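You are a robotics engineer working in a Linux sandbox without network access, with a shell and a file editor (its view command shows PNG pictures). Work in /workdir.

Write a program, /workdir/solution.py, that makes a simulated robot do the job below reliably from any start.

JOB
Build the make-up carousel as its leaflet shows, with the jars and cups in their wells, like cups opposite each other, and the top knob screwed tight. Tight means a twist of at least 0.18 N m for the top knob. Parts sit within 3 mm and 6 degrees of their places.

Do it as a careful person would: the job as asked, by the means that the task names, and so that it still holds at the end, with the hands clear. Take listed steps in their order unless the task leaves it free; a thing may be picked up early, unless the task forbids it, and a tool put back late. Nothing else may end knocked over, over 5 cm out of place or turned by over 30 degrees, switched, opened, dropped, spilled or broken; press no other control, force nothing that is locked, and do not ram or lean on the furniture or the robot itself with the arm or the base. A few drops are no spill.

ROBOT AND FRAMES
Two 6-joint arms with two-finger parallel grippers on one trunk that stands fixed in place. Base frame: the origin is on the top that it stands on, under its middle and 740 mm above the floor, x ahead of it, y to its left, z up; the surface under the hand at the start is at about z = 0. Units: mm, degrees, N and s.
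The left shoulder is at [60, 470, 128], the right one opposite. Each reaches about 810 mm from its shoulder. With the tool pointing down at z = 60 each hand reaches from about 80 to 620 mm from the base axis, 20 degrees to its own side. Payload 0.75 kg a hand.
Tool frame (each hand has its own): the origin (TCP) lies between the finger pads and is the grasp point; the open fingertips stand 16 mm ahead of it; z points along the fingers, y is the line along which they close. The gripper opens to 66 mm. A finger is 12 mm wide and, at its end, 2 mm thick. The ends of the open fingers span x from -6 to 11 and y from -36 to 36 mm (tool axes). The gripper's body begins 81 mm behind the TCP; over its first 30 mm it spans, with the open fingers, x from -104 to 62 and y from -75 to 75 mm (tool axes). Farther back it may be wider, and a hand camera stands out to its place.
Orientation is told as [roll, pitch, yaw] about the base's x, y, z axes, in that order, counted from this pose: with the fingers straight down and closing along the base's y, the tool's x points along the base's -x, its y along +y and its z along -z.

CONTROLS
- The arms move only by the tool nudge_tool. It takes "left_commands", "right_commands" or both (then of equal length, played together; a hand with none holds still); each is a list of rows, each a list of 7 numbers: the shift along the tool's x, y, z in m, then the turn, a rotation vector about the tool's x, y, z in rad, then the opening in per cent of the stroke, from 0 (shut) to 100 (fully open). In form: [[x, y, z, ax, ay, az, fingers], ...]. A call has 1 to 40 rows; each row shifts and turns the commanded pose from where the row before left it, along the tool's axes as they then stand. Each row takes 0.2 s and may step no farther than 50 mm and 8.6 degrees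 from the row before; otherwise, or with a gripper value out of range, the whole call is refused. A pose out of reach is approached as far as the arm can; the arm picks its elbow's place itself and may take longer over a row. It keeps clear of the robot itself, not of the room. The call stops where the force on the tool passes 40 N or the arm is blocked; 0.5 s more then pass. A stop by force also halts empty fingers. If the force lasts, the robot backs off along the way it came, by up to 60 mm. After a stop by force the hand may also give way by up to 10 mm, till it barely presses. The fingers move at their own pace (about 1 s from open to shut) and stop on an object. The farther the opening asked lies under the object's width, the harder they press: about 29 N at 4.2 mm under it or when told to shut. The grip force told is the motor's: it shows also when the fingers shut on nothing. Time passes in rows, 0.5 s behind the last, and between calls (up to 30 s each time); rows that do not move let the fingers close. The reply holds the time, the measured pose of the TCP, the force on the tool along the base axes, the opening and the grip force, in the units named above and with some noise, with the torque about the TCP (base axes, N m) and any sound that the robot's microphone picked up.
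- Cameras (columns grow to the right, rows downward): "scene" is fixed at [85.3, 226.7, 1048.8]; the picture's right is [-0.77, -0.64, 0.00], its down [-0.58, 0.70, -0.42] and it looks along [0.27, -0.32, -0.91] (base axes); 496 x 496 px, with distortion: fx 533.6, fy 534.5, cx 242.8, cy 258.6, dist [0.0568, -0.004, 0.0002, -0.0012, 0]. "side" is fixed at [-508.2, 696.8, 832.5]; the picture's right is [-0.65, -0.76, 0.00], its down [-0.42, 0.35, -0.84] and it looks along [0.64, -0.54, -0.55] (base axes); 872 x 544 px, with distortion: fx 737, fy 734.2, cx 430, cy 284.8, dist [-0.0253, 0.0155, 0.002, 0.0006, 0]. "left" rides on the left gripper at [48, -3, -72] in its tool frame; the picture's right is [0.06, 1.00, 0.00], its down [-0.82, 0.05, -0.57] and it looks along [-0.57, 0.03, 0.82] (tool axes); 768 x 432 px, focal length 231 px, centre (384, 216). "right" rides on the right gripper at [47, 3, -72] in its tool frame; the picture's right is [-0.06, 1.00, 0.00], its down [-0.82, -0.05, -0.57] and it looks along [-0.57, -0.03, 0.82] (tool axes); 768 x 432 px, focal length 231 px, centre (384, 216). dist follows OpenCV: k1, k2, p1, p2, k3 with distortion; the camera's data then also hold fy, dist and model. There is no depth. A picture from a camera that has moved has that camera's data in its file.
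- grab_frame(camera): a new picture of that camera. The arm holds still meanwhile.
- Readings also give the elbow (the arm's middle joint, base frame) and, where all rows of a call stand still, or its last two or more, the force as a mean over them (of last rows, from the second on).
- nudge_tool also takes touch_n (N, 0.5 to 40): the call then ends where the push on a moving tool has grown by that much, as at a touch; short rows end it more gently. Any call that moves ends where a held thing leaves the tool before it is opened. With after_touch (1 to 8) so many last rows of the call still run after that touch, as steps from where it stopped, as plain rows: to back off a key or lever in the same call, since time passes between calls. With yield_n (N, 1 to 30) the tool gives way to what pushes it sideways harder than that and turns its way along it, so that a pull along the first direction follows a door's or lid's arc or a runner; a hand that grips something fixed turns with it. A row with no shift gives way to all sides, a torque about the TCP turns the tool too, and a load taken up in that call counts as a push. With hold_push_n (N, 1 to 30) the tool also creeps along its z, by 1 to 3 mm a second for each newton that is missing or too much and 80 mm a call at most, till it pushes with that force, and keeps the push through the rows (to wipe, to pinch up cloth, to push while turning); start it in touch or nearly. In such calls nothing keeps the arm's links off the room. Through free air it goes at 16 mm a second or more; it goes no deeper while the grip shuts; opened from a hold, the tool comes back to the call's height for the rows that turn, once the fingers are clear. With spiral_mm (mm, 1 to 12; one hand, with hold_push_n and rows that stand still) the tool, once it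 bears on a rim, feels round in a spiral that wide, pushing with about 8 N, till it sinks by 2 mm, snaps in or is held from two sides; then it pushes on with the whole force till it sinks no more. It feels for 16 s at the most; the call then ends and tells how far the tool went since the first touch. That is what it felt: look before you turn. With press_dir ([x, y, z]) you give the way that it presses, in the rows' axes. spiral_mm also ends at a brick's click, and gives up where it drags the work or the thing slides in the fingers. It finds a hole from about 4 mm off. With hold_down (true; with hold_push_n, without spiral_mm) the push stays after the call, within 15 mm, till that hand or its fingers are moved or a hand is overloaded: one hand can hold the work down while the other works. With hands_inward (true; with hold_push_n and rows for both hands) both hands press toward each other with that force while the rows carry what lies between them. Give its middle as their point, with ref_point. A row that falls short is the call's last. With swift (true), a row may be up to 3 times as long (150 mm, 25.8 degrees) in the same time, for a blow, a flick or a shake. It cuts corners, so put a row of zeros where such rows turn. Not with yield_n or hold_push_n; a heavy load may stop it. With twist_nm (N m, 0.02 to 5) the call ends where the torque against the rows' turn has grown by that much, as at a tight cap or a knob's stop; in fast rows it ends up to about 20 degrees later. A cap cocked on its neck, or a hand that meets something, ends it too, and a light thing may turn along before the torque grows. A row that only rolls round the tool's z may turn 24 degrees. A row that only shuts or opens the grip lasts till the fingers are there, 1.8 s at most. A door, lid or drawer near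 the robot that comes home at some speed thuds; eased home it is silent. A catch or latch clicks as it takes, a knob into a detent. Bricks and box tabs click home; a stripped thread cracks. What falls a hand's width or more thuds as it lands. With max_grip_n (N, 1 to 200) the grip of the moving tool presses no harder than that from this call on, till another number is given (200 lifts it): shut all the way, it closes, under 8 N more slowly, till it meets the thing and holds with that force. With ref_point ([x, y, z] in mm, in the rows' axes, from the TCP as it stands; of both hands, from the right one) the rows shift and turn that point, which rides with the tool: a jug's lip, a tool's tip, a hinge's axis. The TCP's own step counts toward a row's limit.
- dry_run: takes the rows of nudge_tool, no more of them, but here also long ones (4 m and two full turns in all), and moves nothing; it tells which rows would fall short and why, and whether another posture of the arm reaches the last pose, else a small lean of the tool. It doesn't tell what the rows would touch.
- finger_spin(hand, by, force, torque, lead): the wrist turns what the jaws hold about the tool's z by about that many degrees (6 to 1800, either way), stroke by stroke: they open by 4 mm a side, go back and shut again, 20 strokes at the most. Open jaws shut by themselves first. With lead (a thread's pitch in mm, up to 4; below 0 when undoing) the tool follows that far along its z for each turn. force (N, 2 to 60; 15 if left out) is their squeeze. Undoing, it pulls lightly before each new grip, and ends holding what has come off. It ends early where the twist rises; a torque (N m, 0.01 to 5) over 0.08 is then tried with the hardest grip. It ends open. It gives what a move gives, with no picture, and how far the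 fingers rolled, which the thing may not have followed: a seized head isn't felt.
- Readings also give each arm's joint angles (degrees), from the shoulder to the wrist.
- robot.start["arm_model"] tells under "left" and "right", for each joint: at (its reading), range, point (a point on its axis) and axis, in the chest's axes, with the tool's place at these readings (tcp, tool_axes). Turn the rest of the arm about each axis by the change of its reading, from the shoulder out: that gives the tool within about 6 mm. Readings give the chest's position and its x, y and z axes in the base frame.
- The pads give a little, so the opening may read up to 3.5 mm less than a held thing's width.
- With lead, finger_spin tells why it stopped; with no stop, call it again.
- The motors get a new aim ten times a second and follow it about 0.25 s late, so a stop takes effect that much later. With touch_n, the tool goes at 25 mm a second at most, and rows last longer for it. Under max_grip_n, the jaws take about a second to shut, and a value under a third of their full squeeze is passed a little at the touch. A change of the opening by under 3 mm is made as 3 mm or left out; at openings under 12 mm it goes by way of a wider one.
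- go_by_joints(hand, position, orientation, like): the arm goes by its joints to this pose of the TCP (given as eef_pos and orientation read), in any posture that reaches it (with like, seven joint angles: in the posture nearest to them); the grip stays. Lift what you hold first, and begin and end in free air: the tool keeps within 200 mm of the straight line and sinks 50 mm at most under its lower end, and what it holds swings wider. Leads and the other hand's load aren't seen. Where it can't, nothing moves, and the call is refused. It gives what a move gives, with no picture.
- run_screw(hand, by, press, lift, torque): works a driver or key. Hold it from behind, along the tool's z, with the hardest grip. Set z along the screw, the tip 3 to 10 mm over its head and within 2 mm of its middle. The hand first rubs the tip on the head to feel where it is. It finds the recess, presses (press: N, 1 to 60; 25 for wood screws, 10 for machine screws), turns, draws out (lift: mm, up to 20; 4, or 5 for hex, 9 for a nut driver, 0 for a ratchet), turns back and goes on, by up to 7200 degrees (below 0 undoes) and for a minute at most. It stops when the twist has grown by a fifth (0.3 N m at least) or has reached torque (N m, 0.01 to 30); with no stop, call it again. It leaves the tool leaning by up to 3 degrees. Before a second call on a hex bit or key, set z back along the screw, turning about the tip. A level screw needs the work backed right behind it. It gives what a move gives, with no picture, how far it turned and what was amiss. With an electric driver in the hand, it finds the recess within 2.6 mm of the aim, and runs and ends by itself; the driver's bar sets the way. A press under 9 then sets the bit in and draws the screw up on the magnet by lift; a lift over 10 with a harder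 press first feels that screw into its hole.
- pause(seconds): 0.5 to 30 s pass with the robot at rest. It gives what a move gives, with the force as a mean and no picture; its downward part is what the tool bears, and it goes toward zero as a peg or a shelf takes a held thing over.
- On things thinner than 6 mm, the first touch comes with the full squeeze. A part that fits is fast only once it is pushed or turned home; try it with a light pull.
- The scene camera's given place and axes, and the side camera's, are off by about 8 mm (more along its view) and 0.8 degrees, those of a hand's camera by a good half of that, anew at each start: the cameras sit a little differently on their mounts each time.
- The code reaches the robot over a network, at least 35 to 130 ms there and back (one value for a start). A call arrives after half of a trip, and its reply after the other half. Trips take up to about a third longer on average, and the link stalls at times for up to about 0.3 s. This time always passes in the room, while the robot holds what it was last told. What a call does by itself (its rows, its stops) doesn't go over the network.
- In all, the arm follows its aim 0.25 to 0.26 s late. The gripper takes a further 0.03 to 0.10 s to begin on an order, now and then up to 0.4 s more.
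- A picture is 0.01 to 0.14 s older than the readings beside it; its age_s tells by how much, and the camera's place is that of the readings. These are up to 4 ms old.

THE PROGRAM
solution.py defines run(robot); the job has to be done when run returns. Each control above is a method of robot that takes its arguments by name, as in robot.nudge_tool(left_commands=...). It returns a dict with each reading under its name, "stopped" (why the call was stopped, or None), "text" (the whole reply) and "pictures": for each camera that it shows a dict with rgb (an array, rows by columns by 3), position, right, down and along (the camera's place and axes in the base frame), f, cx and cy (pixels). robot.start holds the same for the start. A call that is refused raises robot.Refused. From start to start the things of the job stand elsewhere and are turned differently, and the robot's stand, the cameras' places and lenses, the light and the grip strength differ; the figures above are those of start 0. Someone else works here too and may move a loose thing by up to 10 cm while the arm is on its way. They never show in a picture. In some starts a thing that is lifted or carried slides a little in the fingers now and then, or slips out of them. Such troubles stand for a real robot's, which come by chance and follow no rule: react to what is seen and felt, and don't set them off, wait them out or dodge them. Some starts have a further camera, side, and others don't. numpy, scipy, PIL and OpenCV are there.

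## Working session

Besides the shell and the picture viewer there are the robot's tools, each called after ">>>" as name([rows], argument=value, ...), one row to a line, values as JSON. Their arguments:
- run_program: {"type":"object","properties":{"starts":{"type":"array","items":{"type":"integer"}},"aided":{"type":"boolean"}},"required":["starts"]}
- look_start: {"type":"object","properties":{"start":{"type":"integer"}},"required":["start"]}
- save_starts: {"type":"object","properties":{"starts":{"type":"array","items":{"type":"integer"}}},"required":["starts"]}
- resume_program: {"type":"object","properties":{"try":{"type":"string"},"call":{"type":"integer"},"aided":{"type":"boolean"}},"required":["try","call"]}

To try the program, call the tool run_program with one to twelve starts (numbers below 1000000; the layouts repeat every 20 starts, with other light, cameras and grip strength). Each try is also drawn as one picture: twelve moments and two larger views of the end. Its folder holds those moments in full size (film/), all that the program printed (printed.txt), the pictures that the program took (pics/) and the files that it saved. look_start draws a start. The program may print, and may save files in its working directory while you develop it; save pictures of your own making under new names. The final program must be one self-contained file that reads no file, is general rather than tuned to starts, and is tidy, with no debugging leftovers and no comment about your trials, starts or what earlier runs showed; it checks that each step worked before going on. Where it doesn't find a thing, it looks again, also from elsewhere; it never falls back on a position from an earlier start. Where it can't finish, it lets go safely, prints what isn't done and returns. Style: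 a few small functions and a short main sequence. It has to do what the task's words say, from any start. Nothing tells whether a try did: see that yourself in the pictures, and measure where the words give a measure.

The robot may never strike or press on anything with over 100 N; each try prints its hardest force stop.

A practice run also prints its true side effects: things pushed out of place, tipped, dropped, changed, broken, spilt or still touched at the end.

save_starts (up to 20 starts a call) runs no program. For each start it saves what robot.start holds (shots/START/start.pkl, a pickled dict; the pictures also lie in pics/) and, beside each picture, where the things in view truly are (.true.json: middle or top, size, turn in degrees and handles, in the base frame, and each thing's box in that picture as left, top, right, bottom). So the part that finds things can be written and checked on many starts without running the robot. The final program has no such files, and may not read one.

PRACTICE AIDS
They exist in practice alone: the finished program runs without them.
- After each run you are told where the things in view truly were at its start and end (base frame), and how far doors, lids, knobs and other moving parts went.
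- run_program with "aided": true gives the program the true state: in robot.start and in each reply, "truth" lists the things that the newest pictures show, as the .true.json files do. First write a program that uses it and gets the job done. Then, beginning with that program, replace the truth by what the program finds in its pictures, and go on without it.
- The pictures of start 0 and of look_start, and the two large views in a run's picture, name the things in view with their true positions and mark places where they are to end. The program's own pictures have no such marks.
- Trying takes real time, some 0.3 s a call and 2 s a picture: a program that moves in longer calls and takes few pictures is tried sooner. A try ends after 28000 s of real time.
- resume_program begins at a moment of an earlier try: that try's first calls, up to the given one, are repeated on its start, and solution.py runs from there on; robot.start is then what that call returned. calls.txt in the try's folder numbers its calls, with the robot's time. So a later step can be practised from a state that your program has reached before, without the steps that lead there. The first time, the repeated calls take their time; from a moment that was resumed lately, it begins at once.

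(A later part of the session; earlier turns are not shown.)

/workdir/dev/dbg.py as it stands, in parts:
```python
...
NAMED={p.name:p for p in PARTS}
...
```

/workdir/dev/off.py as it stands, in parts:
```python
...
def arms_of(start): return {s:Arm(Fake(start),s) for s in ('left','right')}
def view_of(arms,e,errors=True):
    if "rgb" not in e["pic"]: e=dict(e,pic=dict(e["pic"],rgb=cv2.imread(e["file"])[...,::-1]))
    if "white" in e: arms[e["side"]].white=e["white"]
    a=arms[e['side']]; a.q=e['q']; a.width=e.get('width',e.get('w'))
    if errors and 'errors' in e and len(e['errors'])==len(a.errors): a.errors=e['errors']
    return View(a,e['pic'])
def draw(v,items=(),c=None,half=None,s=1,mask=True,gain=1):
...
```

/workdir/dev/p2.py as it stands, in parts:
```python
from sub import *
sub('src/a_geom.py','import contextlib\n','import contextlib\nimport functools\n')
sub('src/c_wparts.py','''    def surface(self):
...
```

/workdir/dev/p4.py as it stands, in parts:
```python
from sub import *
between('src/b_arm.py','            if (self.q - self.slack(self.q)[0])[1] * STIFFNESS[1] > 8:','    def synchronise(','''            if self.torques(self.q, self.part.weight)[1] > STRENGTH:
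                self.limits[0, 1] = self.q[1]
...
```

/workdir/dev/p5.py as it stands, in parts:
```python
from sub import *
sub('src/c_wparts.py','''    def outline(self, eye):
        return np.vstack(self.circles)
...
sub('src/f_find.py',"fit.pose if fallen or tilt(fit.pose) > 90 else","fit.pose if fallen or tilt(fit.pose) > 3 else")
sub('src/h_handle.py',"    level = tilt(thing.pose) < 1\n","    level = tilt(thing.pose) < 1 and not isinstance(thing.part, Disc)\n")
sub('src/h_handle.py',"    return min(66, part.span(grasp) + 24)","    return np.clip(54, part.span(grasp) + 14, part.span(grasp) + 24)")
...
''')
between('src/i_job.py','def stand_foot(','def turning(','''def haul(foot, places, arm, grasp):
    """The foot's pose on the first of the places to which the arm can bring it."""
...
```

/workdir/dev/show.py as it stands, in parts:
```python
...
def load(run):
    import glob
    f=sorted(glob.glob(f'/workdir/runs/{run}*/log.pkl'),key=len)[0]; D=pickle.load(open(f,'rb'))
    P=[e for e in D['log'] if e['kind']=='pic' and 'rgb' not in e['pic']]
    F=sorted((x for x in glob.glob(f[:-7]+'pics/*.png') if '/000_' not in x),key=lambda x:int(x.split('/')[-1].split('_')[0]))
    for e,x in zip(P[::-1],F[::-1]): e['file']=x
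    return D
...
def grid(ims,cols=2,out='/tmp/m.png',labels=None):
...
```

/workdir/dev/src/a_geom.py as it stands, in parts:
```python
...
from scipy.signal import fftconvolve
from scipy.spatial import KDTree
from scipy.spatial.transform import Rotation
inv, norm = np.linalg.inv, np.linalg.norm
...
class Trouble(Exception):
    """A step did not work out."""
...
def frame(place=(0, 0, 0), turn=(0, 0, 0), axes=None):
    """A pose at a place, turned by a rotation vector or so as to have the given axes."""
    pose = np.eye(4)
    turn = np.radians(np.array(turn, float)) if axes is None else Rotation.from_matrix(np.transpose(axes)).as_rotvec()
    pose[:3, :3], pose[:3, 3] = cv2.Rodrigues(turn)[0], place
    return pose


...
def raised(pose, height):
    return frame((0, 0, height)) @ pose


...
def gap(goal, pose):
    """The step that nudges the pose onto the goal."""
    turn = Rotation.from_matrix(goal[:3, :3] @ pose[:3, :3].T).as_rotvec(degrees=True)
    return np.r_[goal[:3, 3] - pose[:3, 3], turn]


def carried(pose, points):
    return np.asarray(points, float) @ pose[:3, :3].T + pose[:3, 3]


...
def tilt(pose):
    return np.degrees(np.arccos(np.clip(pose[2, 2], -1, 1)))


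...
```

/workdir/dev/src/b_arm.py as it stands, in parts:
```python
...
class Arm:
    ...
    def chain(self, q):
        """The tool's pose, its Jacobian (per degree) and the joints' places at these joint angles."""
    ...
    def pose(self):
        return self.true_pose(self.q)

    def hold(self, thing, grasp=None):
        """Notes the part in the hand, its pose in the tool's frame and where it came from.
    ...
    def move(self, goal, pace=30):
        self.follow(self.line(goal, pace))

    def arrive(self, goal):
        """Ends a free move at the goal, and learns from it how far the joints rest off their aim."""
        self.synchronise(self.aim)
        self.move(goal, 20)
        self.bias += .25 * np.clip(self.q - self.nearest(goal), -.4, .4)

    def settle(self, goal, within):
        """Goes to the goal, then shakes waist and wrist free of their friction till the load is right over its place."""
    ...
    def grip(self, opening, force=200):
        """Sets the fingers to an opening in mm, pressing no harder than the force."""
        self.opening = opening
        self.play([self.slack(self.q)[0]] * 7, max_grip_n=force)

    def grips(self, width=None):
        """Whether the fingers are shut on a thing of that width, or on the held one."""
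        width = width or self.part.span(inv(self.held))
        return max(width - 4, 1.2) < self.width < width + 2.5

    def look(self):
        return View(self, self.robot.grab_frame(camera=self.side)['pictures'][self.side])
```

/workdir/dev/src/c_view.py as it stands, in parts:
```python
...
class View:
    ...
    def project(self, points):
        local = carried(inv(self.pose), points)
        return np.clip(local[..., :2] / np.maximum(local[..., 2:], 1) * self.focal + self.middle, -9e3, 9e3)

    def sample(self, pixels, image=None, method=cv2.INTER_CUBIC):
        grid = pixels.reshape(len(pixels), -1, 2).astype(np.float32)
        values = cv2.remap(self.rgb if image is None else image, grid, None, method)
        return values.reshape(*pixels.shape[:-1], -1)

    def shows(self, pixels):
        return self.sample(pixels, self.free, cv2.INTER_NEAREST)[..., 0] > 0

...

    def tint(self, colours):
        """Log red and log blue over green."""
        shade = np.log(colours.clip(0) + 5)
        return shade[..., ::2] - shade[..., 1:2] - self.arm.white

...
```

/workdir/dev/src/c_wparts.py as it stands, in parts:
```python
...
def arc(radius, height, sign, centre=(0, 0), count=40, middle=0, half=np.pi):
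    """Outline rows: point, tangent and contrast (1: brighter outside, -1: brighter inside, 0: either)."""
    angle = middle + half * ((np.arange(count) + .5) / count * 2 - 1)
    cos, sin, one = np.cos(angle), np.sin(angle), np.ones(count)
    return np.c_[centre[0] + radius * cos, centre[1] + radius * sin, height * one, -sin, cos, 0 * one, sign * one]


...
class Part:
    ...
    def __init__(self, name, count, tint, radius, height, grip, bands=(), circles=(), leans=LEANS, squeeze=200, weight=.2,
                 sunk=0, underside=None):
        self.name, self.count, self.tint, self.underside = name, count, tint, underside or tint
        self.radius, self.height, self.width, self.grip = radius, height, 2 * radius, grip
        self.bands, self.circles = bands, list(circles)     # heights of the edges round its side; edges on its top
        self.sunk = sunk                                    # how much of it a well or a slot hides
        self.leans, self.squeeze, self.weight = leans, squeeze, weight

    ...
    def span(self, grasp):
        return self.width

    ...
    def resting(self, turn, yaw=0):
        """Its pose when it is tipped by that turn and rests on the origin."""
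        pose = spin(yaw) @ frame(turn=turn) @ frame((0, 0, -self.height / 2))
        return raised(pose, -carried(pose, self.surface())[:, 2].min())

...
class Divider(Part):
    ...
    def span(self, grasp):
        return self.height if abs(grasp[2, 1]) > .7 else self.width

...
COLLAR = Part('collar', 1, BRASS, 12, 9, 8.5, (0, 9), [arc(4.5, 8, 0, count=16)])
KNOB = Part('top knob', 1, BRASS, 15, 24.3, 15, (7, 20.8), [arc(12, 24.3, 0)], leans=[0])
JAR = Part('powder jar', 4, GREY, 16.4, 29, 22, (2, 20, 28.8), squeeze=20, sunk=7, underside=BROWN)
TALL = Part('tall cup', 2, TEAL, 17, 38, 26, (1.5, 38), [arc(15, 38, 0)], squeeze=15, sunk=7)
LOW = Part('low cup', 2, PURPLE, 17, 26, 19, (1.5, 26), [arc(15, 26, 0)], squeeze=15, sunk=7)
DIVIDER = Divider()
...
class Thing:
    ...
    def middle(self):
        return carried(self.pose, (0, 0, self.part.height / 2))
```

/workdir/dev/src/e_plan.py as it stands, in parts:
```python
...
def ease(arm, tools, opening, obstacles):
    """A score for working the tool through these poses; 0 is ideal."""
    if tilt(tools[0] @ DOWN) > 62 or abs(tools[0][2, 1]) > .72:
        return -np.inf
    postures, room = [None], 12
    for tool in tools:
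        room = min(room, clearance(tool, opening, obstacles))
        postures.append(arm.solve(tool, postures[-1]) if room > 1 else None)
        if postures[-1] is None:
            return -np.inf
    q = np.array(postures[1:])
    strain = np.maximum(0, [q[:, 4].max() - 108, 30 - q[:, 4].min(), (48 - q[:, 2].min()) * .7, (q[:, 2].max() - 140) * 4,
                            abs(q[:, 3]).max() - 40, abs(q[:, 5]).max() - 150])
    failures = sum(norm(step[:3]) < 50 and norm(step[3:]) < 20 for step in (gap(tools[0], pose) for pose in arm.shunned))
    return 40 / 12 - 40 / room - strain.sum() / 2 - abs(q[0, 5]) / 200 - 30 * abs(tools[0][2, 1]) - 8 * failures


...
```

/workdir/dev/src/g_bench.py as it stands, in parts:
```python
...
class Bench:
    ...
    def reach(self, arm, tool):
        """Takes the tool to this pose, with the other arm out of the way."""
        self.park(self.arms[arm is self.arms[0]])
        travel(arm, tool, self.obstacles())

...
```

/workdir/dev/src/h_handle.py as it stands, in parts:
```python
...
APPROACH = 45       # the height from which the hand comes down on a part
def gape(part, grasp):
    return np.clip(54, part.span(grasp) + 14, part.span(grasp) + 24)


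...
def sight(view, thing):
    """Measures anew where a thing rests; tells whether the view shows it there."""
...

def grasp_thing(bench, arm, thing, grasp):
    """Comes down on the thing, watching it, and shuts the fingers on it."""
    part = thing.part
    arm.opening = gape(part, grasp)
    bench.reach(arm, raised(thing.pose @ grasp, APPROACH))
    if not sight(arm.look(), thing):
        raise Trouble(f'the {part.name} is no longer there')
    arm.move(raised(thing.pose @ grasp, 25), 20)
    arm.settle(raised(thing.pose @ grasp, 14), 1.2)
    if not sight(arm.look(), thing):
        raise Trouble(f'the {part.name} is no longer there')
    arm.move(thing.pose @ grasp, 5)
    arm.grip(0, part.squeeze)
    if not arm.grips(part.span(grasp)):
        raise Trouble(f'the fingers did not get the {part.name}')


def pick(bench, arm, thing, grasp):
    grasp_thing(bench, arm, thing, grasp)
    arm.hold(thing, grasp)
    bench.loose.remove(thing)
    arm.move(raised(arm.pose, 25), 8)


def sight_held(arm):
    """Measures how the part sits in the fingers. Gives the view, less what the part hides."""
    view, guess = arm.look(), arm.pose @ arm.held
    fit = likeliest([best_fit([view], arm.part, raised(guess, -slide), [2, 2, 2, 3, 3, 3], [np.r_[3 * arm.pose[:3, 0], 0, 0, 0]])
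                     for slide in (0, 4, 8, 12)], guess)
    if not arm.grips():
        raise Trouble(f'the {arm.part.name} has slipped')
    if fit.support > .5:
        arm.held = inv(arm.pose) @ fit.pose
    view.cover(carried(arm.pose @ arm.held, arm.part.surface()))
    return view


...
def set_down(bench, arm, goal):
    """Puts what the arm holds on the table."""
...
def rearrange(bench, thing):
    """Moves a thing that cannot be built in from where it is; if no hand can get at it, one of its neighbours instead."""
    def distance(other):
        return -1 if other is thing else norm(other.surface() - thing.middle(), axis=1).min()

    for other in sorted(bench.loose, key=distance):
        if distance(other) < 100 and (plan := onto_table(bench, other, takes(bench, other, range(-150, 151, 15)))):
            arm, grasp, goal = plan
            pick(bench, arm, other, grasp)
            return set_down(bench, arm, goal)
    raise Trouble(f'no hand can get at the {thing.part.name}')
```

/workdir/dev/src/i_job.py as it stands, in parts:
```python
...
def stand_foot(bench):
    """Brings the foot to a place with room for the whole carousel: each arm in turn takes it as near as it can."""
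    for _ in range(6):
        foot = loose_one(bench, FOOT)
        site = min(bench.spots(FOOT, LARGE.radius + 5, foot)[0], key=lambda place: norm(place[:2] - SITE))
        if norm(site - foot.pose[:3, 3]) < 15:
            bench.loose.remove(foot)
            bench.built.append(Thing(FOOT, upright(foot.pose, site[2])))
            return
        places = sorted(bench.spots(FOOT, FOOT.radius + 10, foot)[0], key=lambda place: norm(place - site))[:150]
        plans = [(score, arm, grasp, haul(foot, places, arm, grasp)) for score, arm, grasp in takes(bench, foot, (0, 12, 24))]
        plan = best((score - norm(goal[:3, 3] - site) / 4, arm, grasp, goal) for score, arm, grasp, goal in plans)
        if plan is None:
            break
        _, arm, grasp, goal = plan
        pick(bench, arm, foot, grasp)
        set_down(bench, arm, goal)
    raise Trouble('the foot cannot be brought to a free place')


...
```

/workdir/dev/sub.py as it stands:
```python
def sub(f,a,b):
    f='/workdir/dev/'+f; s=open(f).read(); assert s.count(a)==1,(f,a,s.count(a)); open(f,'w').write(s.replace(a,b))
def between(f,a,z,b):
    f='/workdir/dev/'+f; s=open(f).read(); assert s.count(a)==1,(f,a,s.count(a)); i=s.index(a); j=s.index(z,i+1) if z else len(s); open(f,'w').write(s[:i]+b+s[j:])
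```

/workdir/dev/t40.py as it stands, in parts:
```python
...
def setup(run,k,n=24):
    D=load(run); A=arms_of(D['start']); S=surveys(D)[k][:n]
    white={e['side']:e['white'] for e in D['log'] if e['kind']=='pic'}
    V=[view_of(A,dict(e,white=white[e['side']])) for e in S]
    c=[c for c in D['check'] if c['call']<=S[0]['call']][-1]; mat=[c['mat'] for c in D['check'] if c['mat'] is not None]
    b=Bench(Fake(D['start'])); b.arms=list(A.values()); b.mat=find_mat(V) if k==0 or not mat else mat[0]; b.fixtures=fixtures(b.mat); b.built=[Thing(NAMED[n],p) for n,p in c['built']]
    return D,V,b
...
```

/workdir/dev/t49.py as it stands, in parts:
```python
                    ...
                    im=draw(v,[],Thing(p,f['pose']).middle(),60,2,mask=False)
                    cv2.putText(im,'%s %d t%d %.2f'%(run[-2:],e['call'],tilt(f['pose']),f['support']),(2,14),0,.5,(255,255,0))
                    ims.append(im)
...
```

View /tmp/m.png

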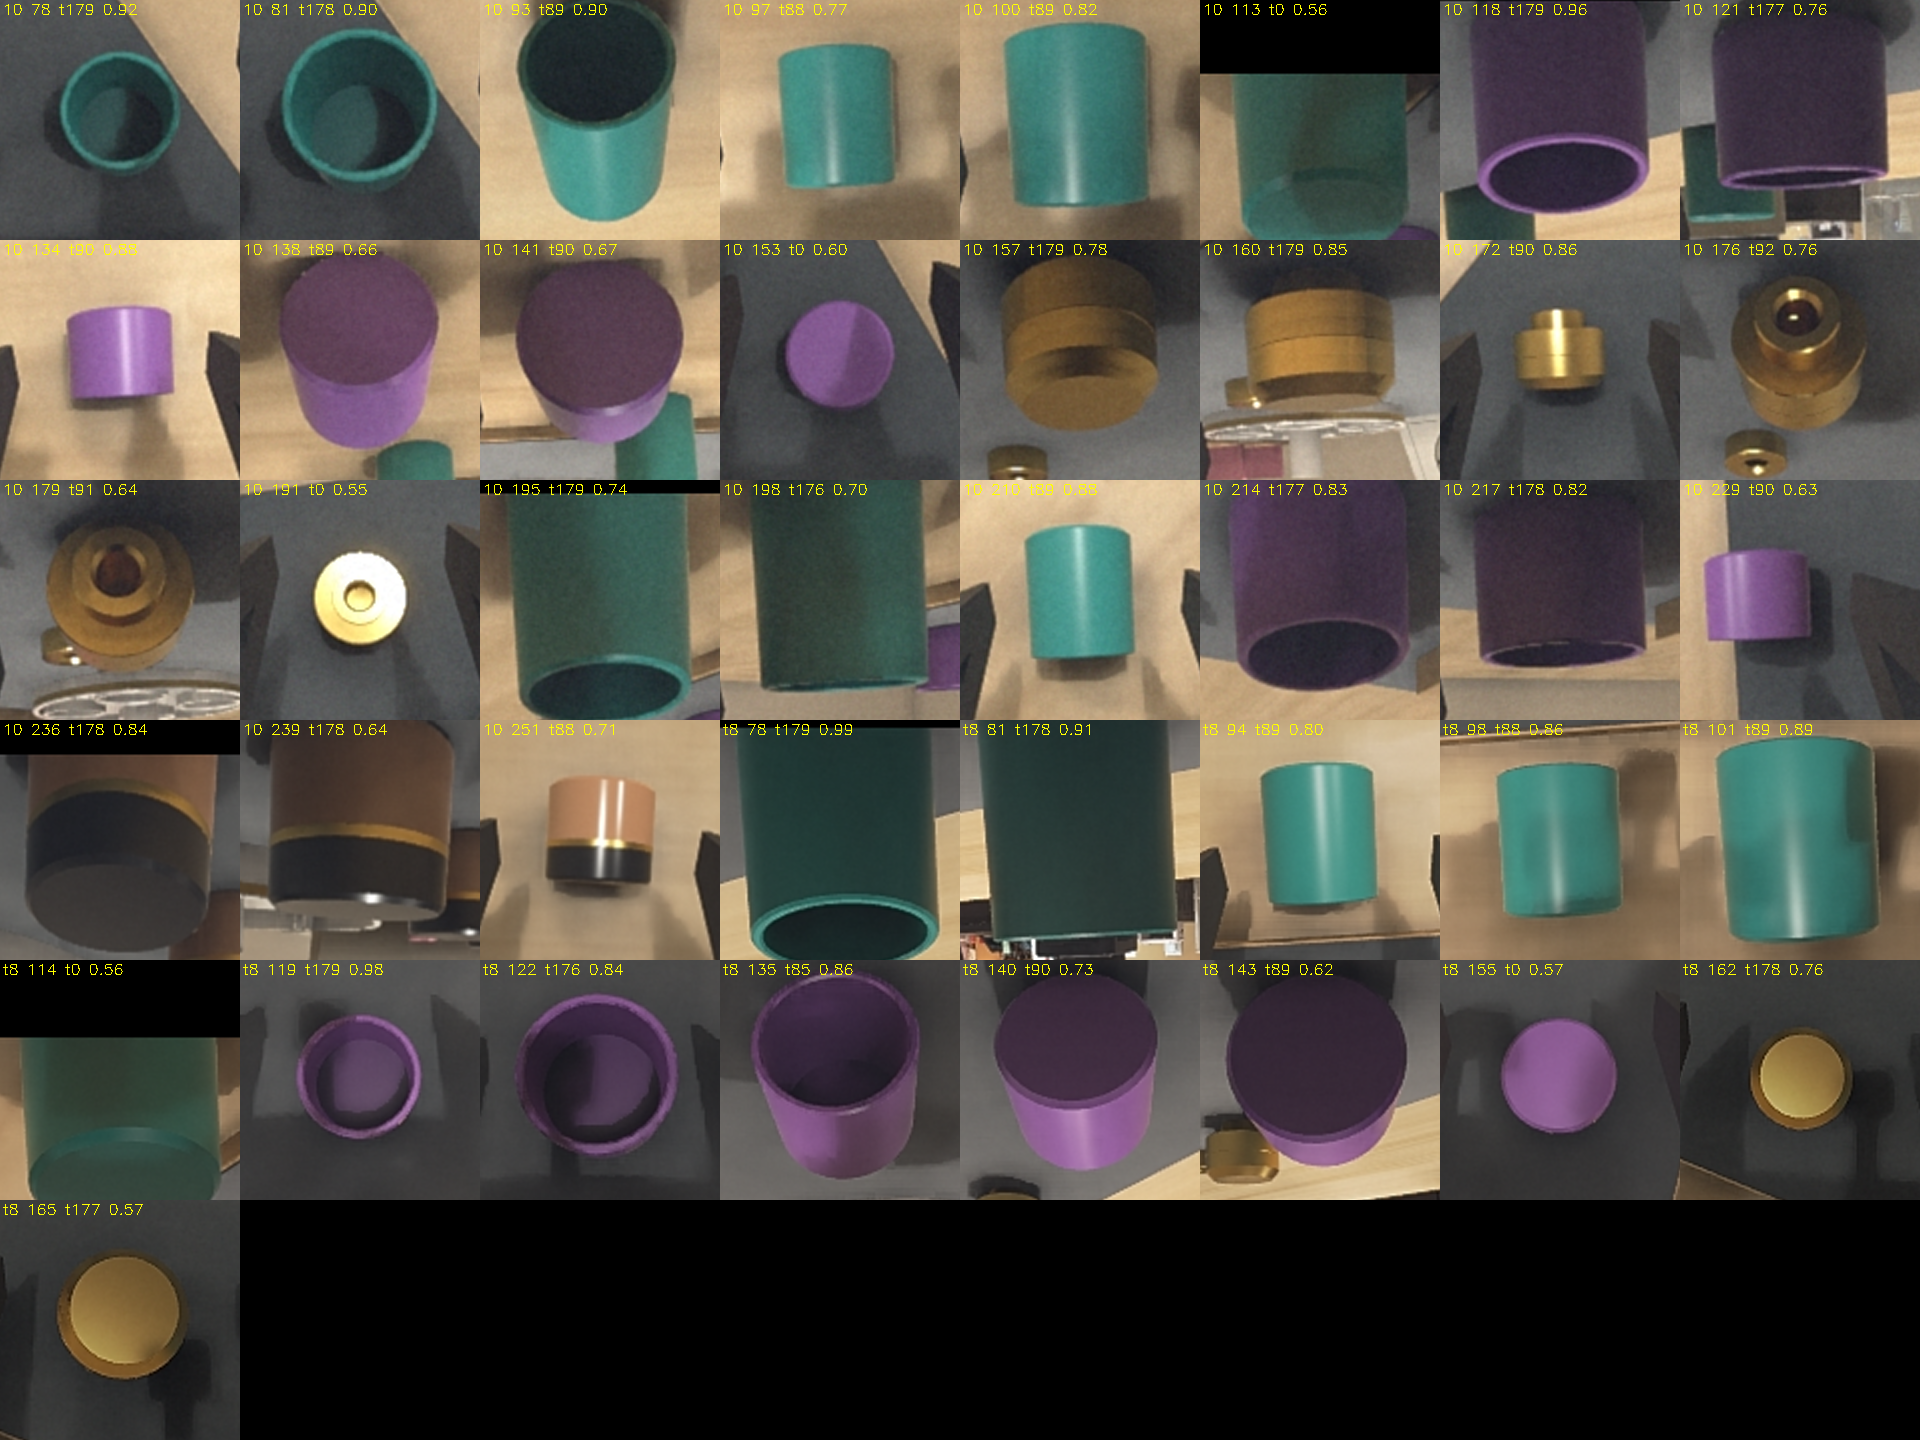

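```bash
cd /workdir/dev; cat > t50.py <<'E'
from off import *
import sys,os
M={'tall cup':(12.5,16),'low cup':(12.5,16),'top knob':(3.5,6)}
for run in ['030_start10','030_start8']+[os.path.basename(p) for p in sorted(glob.glob('../runs/026_*')+glob.glob('../runs/028_*'))]:
    D=load(run); A=arms_of(D['start']); out={k:[] for k in M}
    for e in D['log']:
        if e['kind']=='pic':
            for f in e['fits']:
                if f['what']=='sight' and f['part'] in M and f['support']>.5:
                    v=view_of(A,e); p=NAMED[f['part']]; pose=f['pose']
                    eye=carried(inv(pose),v.pose[:3,3]); end=p.height*(eye[2]>p.height/2); ray=eye-(0,0,end)
                    if abs(ray[2])<.3*norm(ray): continue
                    px=v.project(carried(pose,[arc(r,end,0)[:,:3] for r in M[p.name]]))
                    c=np.diff(np.log(v.sample(px).clip(0)+5),axis=0)[0]
                    out[p.name].append(('%d:'%e['call'] if run<'031' and run>'03' else '')+'%.2f/%.2f'%(np.median(c.mean(1)),np.median(norm(c,axis=1)/1.73)))
    for k in M: print(run,k,*out[k][:14])
E
python3 t50.py
```

```text
030_start10 tall cup 78:0.63/0.63 81:0.73/0.73 93:0.45/0.48 113:0.05/0.10 195:0.42/0.47
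030_start10 low cup 118:0.45/0.49 138:0.01/0.08 141:-0.02/0.10 153:-0.05/0.11 214:0.49/0.50
030_start10 top knob 157:0.03/0.05 176:0.42/0.44 179:0.59/0.62 191:0.25/0.33
030_start8 tall cup 78:0.39/0.43 114:-0.01/0.07
030_start8 low cup 119:0.65/0.65 122:0.68/0.69 135:0.01/0.14 140:0.03/0.10 143:0.01/0.12 155:-0.12/0.13
030_start8 top knob 162:-0.00/0.04 165:0.00/0.04
026_start10 tall cup
026_start10 low cup
026_start10 top knob
026_start11 tall cup 0.67/0.67 0.51/0.51 0.60/0.60 0.55/0.57
026_start11 low cup 0.68/0.69 0.48/0.49 0.57/0.58 0.51/0.52
026_start11 top knob -0.01/0.06 0.19/0.20 0.04/0.06 0.04/0.05 0.00/0.06 -0.00/0.04 0.01/0.05 0.02/0.04 0.02/0.05 0.03/0.05 0.02/0.05 0.02/0.05 0.00/0.07 0.01/0.05
026_start12 tall cup 0.64/0.65 0.46/0.48 0.38/0.38 0.34/0.35
026_start12 low cup 0.59/0.60 0.47/0.48 0.35/0.38 0.37/0.39 0.03/0.15 0.07/0.08 0.03/0.09 -0.03/0.06 0.04/0.06 0.04/0.06
026_start12 top knob -0.01/0.04 0.01/0.05 -0.00/0.06 0.01/0.04 -0.00/0.04 0.02/0.05 0.03/0.06 -0.00/0.04 0.00/0.04 0.01/0.04 -0.00/0.05 0.01/0.06 0.01/0.04 -0.01/0.05
026_start14 tall cup
026_start14 low cup
026_start14 top knob
026_start15 tall cup 0.59/0.60 0.47/0.48 0.58/0.59 0.33/0.33
026_start15 low cup 0.73/0.73 0.52/0.52 0.61/0.62 0.57/0.58
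026_start15 top knob -0.01/0.05 0.06/0.07 0.01/0.03 -0.04/0.04 -0.04/0.05 0.01/0.02 0.05/0.06 0.01/0.10 -0.01/0.11 0.05/0.07 0.00/0.09 0.02/0.08 0.03/0.06 0.02/0.05
026_start17 tall cup
026_start17 low cup
026_start17 top knob
026_start19 tall cup 0.77/0.77 0.64/0.66 0.63/0.64 0.56/0.57
026_start19 low cup 0.70/0.70 0.56/0.56 0.63/0.63 0.64/0.65
026_start19 top knob 0.01/0.03 -0.02/0.06 0.05/0.05 0.01/0.03 0.02/0.03 0.00/0.04 0.01/0.03 -0.00/0.03 0.01/0.03 0.01/0.03 0.01/0.03 0.01/0.04 0.01/0.03 0.01/0.03
026_start22 tall cup 0.59/0.60 0.47/0.47 0.75/0.75 0.51/0.51
026_start22 low cup 0.72/0.72 0.60/0.60 0.66/0.74 0.55/0.55
026_start22 top knob 0.02/0.04 0.01/0.04 0.03/0.04 0.06/0.09 0.08/0.09 0.05/0.07 0.09/0.09 0.10/0.11 0.10/0.11 0.09/0.10 0.06/0.08 0.03/0.06 0.06/0.07 0.05/0.07
026_start27 tall cup 0.64/0.65 0.48/0.48 0.30/0.30 0.26/0.26 0.48/0.48 0.60/0.60 0.54/0.55
026_start27 low cup 0.69/0.69 0.54/0.54 0.73/0.73 0.55/0.56
026_start27 top knob 0.02/0.04 0.02/0.03 0.02/0.03 0.01/0.07 0.01/0.10 0.01/0.09 0.01/0.08 0.01/0.08 0.01/0.07 0.01/0.07 0.02/0.09 0.02/0.09 -0.00/0.09 0.02/0.06
026_start33 tall cup
026_start33 low cup
026_start33 top knob
026_start4 tall cup
026_start4 low cup
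026_start4 top knob
026_start8 tall cup 0.69/0.71 0.57/0.57 0.57/0.57 0.47/0.47
026_start8 low cup 0.73/0.73 0.58/0.58 0.59/0.59 0.45/0.46 0.59/0.60 0.46/0.46
026_start8 top knob 0.01/0.04 0.02/0.03 -0.00/0.04 0.02/0.03 0.02/0.03 0.00/0.03 0.01/0.03 0.02/0.02 0.01/0.02 0.01/0.03 0.02/0.03 0.01/0.03 0.01/0.03 0.00/0.02
028_start14 tall cup 0.73/0.73 0.65/0.67 0.81/0.81 0.57/0.57 0.53/0.53 0.59/0.60
028_start14 low cup 0.76/0.77 0.67/0.68 0.73/0.73 0.68/0.68 0.59/0.60 0.59/0.59 0.69/0.69 0.69/0.69
028_start14 top knob -0.13/0.13 -0.09/0.09 0.05/0.05 0.01/0.02 0.01/0.02 0.01/0.03 0.01/0.02 0.00/0.02 0.00/0.02 0.01/0.02 0.01/0.03 0.01/0.02 0.01/0.02 0.00/0.02
028_start17 tall cup
028_start17 low cup
028_start17 top knob
028_start33 tall cup
028_start33 low cup
028_start33 top knob
028_start4 tall cup
028_start4 low cup
028_start4 top knob
```

```bash
cd /workdir/dev; cat > t51.py <<'E'
from off import *
ims=[]
for run,name,sel in [('026_start12','low cup',range(2,12)),('026_start11','top knob',range(0,3)),('026_start27','tall cup',range(2,5))]:
    D=load(run); A=arms_of(D['start']); k=0
    for e in D['log']:
        if e['kind']=='pic':
            for f in e['fits']:
                if f['what']=='sight' and f['part']==name and f['support']>.5:
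                    if k in sel:
                        v=view_of(A,e); p=NAMED[f['part']]
                        im=draw(v,[],Thing(p,f['pose']).middle(),60,2,mask=False)
                        cv2.putText(im,'%s %d t%d %.2f'%(run[-2:],e['call'],tilt(f['pose']),f['support']),(2,14),0,.5,(255,255,0))
                        ims.append(im)
                    k+=1
rows=[np.hstack((ims[i:i+8]+[ims[0]*0]*8)[:8]) for i in range(0,len(ims),8)]
cv2.imwrite('/tmp/m.png',np.vstack(rows)[...,::-1])
E
python3 t51.py; grep '!!' ../runs/026_start12/printed.txt | cut -c1-160
```

```text
!! 758#364 insert powder jar: the carousel is no longer there
!! 869#428 held powder jar [-1.5 1.8 -3.3 -4.2 -0.2 0.0] 0.39
!! 869#428 insert powder jar: the carousel is no longer there
!! 876#433 held powder jar [-0.6 2.5 -4.0 -2.3 -0.3 0.0] 0.39
!! 982#490 insert powder jar: the carousel is no longer there
!! 989#495 held powder jar [-0.2 -0.0 -4.2 -0.3 0.4 -0.0] 0.94
!! 1563#794 rearrange low cup [251.3 -417.6 30.7] 150.79
!! 1594#809 held low cup [2.0 1.8 0.6 -2.7 2.4 -0.4] 0.87
!! 1602#814 rearrange low cup [415.0 53.4 23.6] 89.57
```

View /tmp/m.png

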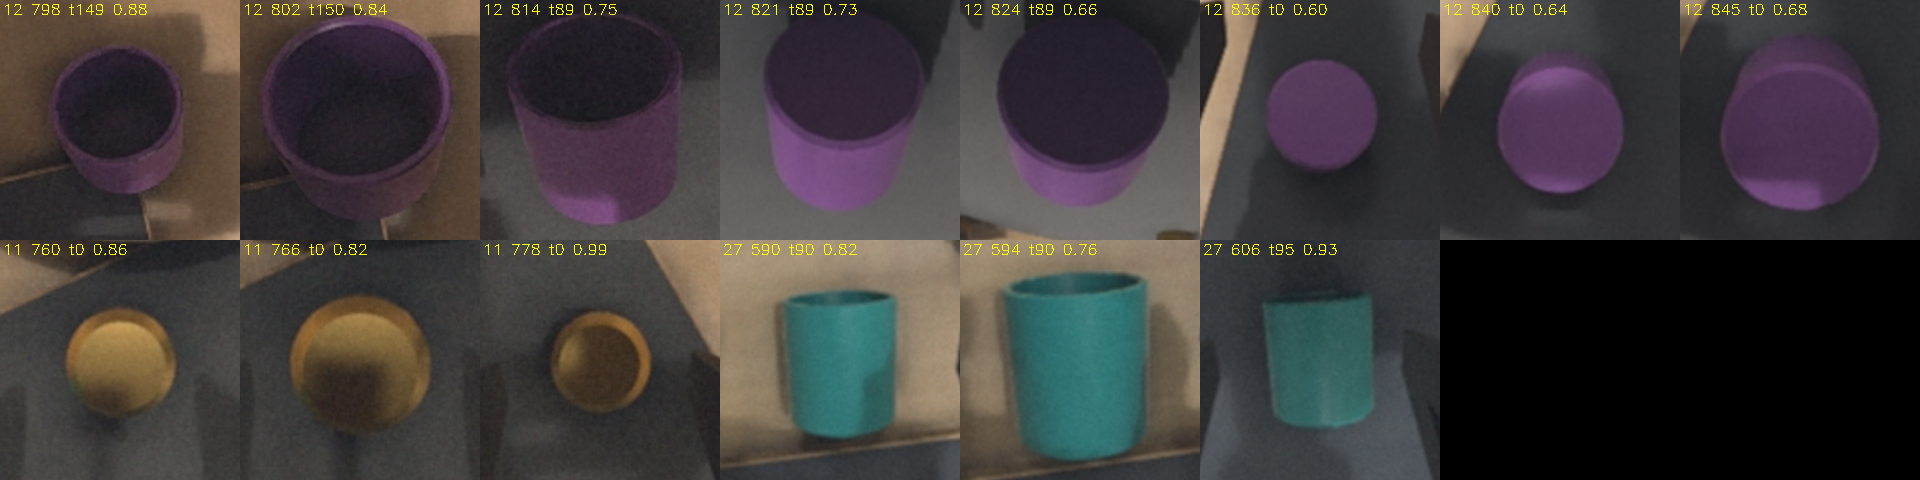

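```bash
cd /workdir/dev; cat sub.py; cat > p1.py <<'E'
from sub import *
sub('src/c_wparts.py',"""                 sunk=0, underside=None):""","""                 sunk=0, underside=None, mouth=None):""")
sub('src/c_wparts.py',"""        self.leans, self.squeeze, self.weight""","""        self.mouth = mouth                                  # of an opening in one end: height, a radius in it and one on its rim
        self.leans, self.squeeze, self.weight""")
sub('src/c_wparts.py',"[arc(12, 24.3, 0)], leans=[0])","[arc(12, 24.3, 0)], leans=[0], mouth=(0, 3.5, 6))")
sub('src/c_wparts.py',"[arc(15, 38, 0)], squeeze=15, sunk=7)","[arc(15, 38, 0)], squeeze=15, sunk=7, mouth=(38, 12.5, 16))")
sub('src/c_wparts.py',"[arc(15, 26, 0)], squeeze=15, sunk=7)","[arc(15, 26, 0)], squeeze=15, sunk=7, mouth=(26, 12.5, 16))")
sub('src/c_view.py','''    def tint(self, colours):''','''    def shows_reversed(self, thing):
        """Whether the thing's ends are the other way round than thought; an opening is darker than its rim."""
        height, *radii = thing.part.mouth
        eye = carried(inv(thing.pose), self.pose[:3, 3])
        end = thing.part.height * (eye[2] > thing.part.height / 2)
        inside, rim = np.log(self.sample(self.project(carried(thing.pose, [arc(r, end, 0)[:, :3] for r in radii]))).clip(0) + 5)
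        return abs(eye[2] - end) > .4 * norm(eye[:2]) and (np.median(rim - inside) > .17) != (end == height)

    def tint(self, colours):''')
between('src/h_handle.py','def grasp_thing','def sight_held','''def hover(bench, arm, thing, grasp):
    """Takes the open hand over the thing and looks at it; tells whether its ends are as they were thought to be."""
    arm.opening = gape(thing.part, grasp)
    bench.reach(arm, raised(thing.pose @ grasp, APPROACH))
    view = arm.look()
    if not sight(view, thing):
        raise Trouble(f'the {thing.part.name} is no longer there')
    if thing.part.mouth and view.shows_reversed(thing):
        thing.pose = thing.pose @ thing.part.resting((0, 180, 0))
        return False
    return True


def pick(bench, arm, thing, grasp):
    """From over the thing, comes down on it, watching it, shuts the fingers on it and lifts it."""
    part = thing.part
    arm.move(raised(thing.pose @ grasp, 25), 20)
    arm.settle(raised(thing.pose @ grasp, 14), 1.2)
    if not sight(arm.look(), thing):
        raise Trouble(f'the {part.name} is no longer there')
    arm.move(thing.pose @ grasp, 5)
    arm.grip(0, part.squeeze)
    if not arm.grips(part.span(grasp)):
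        raise Trouble(f'the fingers did not get the {part.name}')
    arm.hold(thing, grasp)
    bench.loose.remove(thing)
    arm.move(raised(arm.pose, 25), 8)


''')
sub('src/h_handle.py','''            pick(bench, arm, other, grasp)
            return set_down(bench, arm, goal)
''','''            if hover(bench, arm, other, grasp):
                pick(bench, arm, other, grasp)
                set_down(bench, arm, goal)
            return
''')
sub('src/i_job.py','''        pick(bench, arm, foot, grasp)
''','''        hover(bench, arm, foot, grasp)
        pick(bench, arm, foot, grasp)
''')
sub('src/i_job.py','''        pick(bench, arm, thing, grasp)
''','''        if not hover(bench, arm, thing, grasp):
            continue
        pick(bench, arm, thing, grasp)
''')
# forearm
sub('src/a_geom.py','from scipy.spatial import KDTree','from scipy.spatial import KDTree, distance_matrix')
sub('src/e_plan.py','''    q = np.array(postures[1:])
''','''    q = np.array(postures[1:])
    forearm = np.linspace(*arm.chain(q[0])[2][[2, 4]], 8)
    if distance_matrix(forearm, obstacles).min() < 60:
        return -np.inf
''')
sub('src/b_arm.py','''        self.move(goal, 20)
        self.bias''','''        self.move(goal, 20)
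        if norm(gap(goal, self.pose)[:3]) > 25:
            raise Trouble(f'the {self.side} arm does not get where it is sent')
        self.bias''')
E
python3 p1.py; grep -n "grasp_thing\|shunned" src/*.py dbg.py dry.py; cat t42.py; cat t40.py; cat dry.py
```

```text
def sub(f,a,b):
    f='/workdir/dev/'+f; s=open(f).read(); assert s.count(a)==1,(f,a,s.count(a)); open(f,'w').write(s.replace(a,b))
def between(f,a,z,b):
    f='/workdir/dev/'+f; s=open(f).read(); assert s.count(a)==1,(f,a,s.count(a)); i=s.index(a); j=s.index(z,i+1) if z else len(s); open(f,'w').write(s[:i]+b+s[j:])
src/b_arm.py:29:        self.shunned = []               # poses at which the present step has failed
src/e_plan.py:73:    failures = sum(norm(step[:3]) < 50 and norm(step[3:]) < 20 for step in (gap(tools[0], pose) for pose in arm.shunned))
src/i_job.py:272:                arm.shunned.clear()
src/i_job.py:277:                arm.shunned.append(arm.pose)
from t40 import *
run,k,name=sys.argv[1],int(sys.argv[2]),sys.argv[3]; part=NAMED[name]
D,V,b=setup(run,k,99); R=[]
_ex=G['examine']
def ex(views,p,g):
    f=_ex(views,p,g)
    if f and p is part: R.append(f)
    return f
G['examine']=ex
F=locate(V,b.mat,b.fixtures,b.built); R.sort(key=lambda f:-f.evidence); U=[]
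for f in R:
    if all(norm(Thing(part,f.pose).middle()-Thing(part,g.pose).middle())>4 or abs(tilt(f.pose)-tilt(g.pose))>15 for g in U): U.append(f)
for f in U[:14]: print(short(Thing(part,f.pose)),round(f.support,2),round(f.evidence,1))
ims=[]
for f in [f for f in U if tilt(f.pose)>5][:3]:
    c=part.patch(f.pose)[0]; W=sorted((v for v in V if v.shows(v.project(c)).mean()>.8),key=lambda v:norm(v.pose[:3,3]-c[0])); W=[v for v in W if v.arm is W[0].arm][:4]
    ims+=[draw(v,[(part.outline(carried(inv(f.pose),v.pose[:3,3])),f.pose)],Thing(part,f.pose).middle(),55,2.5,mask=False) for v in W]+[np.zeros((5,5,3),np.uint8)]*(4-len(W))
if ims: grid(ims,4)
"""offline surveys: t40.py run... ; reruns locate on every survey of the run"""
import sys,off
from off import *
G=off.__dict__; G['say']=lambda *a:None
def surveys(D):
    n=D.get('per',12); n0=n+12
    E=[e for e in D['log'] if e['kind']=='pic']; out=[]; cur=[]
    for e in E:
        if e['tag']=='survey' and (not cur or e['call']-cur[-1]['call']<16): cur.append(e)
        else:
            if cur: out.append(cur)
            cur=[e] if e['tag']=='survey' else []
    if cur: out.append(cur)
    res=[out[0][:n0]]; out[0]=out[0][n0:]
    return res+[s[i:i+n] for s in out for i in range(0,len(s),n)]
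def short(t): return '%s(%d,%d,%.0f%s)'%(t.part.name.split()[-1 if t.part in(KNOB,SLEEVE,FOOT,RING,JAR) else 0][:3],*t.pose[:3,3],'/%d'%tilt(t.pose) if tilt(t.pose)>1 else '')
def setup(run,k,n=24):
    D=load(run); A=arms_of(D['start']); S=surveys(D)[k][:n]
    white={e['side']:e['white'] for e in D['log'] if e['kind']=='pic'}
    V=[view_of(A,dict(e,white=white[e['side']])) for e in S]
    c=[c for c in D['check'] if c['call']<=S[0]['call']][-1]; mat=[c['mat'] for c in D['check'] if c['mat'] is not None]
    b=Bench(Fake(D['start'])); b.arms=list(A.values()); b.mat=find_mat(V) if k==0 or not mat else mat[0]; b.fixtures=fixtures(b.mat); b.built=[Thing(NAMED[n],p) for n,p in c['built']]
    return D,V,b
if __name__=='__main__':
  for a in sys.argv[1:]:
    run,ks=a.split(':')
    for k in map(int,ks.split(',')):
        D,V,b=setup(run,k,99); t=time.time()
        if b.built: p=b.base.pose; b.seek_base(V); print('  base',gap(b.base.pose,p),round(time.time()-t))
        F=locate(V,b.mat,b.fixtures,b.built); print(run,k,len(V),*b.mat,round(time.time()-t),'s',len(F),*map(short,F[len(b.built):]),flush=True)
"""kinematic dry run of the whole job with the things of a real survey"""
import sys,os,off
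from off import *
G=off.__dict__
class Sure:
    def __init__(s,views,part,guess,*a): s.view,s.part,s.pose,s.guess,s.support,s.seen=views[0],part,guess,guess,1,1; FITS[:]=[s]
G['Fit']=Sure; G['best_fit']=lambda v,p,g,*a: Sure(v,p,g)
Arm.grips=lambda a,p=None: True
B=[None]; WORST={}
def fake_survey(bench,yaws):
    B[0]=bench; D=pickle.load(open(f'/workdir/dev/lay/{N}.pkl','rb')); bench.mat=D['mat']; bench.fixtures=fixtures(bench.mat)
    if not bench.built and not bench.loose: bench.loose=[Thing(NAMED[n],p) for n,p in D['loose']]
G['survey']=fake_survey
def fake_stroke(arm,tool,press):
    arm.move(tool); k=B[0].built[-1]; k.pose=raised(k.pose,-3); return 2.3*((k.pose-B[0].base.pose)[2,3]<53)
G['stroke']=fake_stroke
_grip=Arm.grip
def grip(a,o,*k):
    _grip(a,o,*k)
Arm.grip=grip
_put=Kinematic.put
def put(s,k,T):
    _put(s,k,T); b=B[0]
    if b:
        a=b.arms[k=='right']; tool=a.chain(s.q[k]+(s.q[k]-a.slack(s.q[k])[0]))[0]
        near=[t for t in b.loose+b.built if norm((t.pose@frame((0,0,t.part.grip))-tool)[:3,3])<30 and not a.part]
        c=clearance(tool,a.part.width if a.part else a.opening,b.obstacles(near[0] if near else None))
        if c<WORST.get(TAG[0],(2,))[0] and norm(tool[:2,3]-SITE)>25: WORST[TAG[0]]=(round(c,1),tool[:3,3].round())
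Kinematic.put=put
G['told']=lambda w:None
_say=say
G['say']=lambda *a: _say(*a) if a[0].strip() in VERB else None
VERB=sys.argv[1].split(',')
os.chdir('/tmp')
for N in map(int,sys.argv[2:]):
    LOG.clear(); NOTES.clear(); CHECK.clear(); WORST.clear(); B[0]=None; r=Kinematic(N); t=time.time(); print('== layout',N)
    import io,contextlib
    o=io.StringIO()
    with contextlib.redirect_stdout(o): G['run'](r)
    print(o.getvalue().replace('.'*1200,'').replace('\n\n','')); print('dry',round(time.time()-t),'s',WORST)
```

```bash
cd /workdir/dev; grep -n "^survey\|lacks" ../runs/030_start10/printed.txt | cut -c1-520; python3 t42.py 030_start10 1 'powder jar'
```

```text
3:survey 26 pictures [241.5 -403.5] [520.5 433.5] lar(420,238,8) sma(430,-203,8) foo(386,14,8) div(407,-334,11) div(363,-335,11) div(452,-334,11) div(497,-334,11) rin(124,240,0) tal(270,-239,8) tal(168,-301,0) low(287,-183,8) low(287,-338,8) jar(276,143,8) jar(275,208,8) jar(267,411,8) jar(275,273,8) kno(268,-47,8) sle(377,430,8) col(322,-130,8)
119:survey 14 pictures [241.5 -403.5] [520.5 433.5] lar(420,238,8) sma(430,-204,8) foo(386,13,8) div(362,-335,11) div(407,-334,11) div(452,-335,11) div(497,-334,11) rin(125,240,0) tal(217,-126,0) jar(275,273,8) jar(267,411,8) jar(276,208,8) kno(289,-69,0) sle(377,430,8) col(323,-130,8) tal(166,-198,17/91) low(260,-324,26/89) low(278,-214,34/179) jar(143,91,17/92)
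120:survey 14 pictures [241.5 -403.5] [520.5 433.5] lar(420,238,8) sma(430,-203,8) foo(386,13,8) div(408,-334,11) div(452,-333,11) div(362,-334,11) div(497,-334,11) rin(124,241,0) jar(275,272,8) jar(275,208,8) jar(267,411,8) kno(289,-68,8) sle(377,430,8) col(323,-130,8) tal(166,-198,17/91) tal(217,-126,39/179) low(260,-297,26/91) low(278,-213,35/179)
121:!! 695#324 survey 14 lacks powder jar
122:survey 14 pictures [241.5 -403.5] [520.5 433.5] lar(420,238,8) sma(430,-204,8) foo(385,14,8) div(362,-334,11) div(407,-333,11) div(452,-334,11) div(498,-334,11) rin(124,240,0) tal(217,-126,0) jar(275,273,8) jar(276,208,8) jar(267,411,8) kno(289,-69,0) sle(378,430,8) col(322,-130,8) tal(194,-226,18/90) low(260,-298,23/84) low(278,-214,35/179)
123:!! 781#362 survey 14 lacks powder jar
145:695#324 survey 14 lacks powder jar
146:781#362 survey 14 lacks powder jar
jar(143,91,17/92) 0.78 82.0
jar(275,273,7) 0.81 73.0
jar(267,411,7) 0.8 67.0
jar(276,208,7) 0.81 49.0
jar(188,-329,146/68) 0.67 16.0
```

View /tmp/m.png

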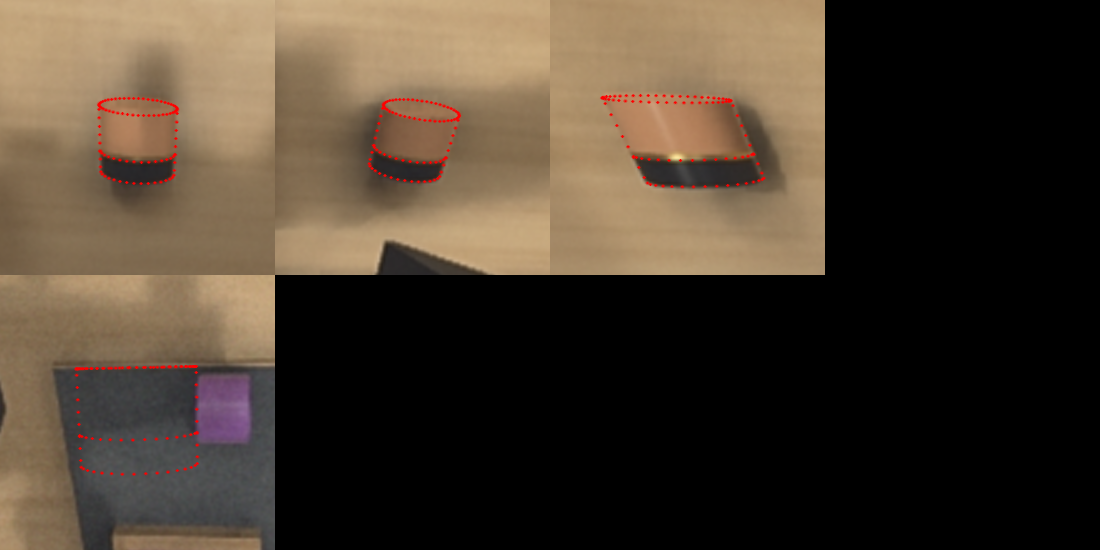

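```bash
cd /workdir/dev; cat > t52.py <<'E'
from t40 import *
ims=[]
for k in (1,2,3):
    D,V,b=setup('030_start10',k,99); c=np.array([150,90,16.])
    W=sorted((v for v in V if v.shows(v.project(c[None]+np.zeros((2,3)))).all()),key=lambda v:norm(v.pose[:3,3]-c))[:6]
    for v in W:
        im=draw(v,[(arc(3,0,0),frame(c)),(arc(50,0,0),frame(c))],c,90,1.5,mask=False); cv2.putText(im,'%d %s %d'%(k,v.arm.side,V.index(v)),(2,14),0,.5,(255,255,0)); ims.append(im)
    ims+=[ims[0]*0]*(6-len(W))
grid(ims,6)
E
python3 t52.py; tail -60 ../runs/030_start10/calls.txt | head -3
```

```text
303 663.7 s grab_frame
304 666.1 s nudge_tool
305 666.2 s grab_frame
```

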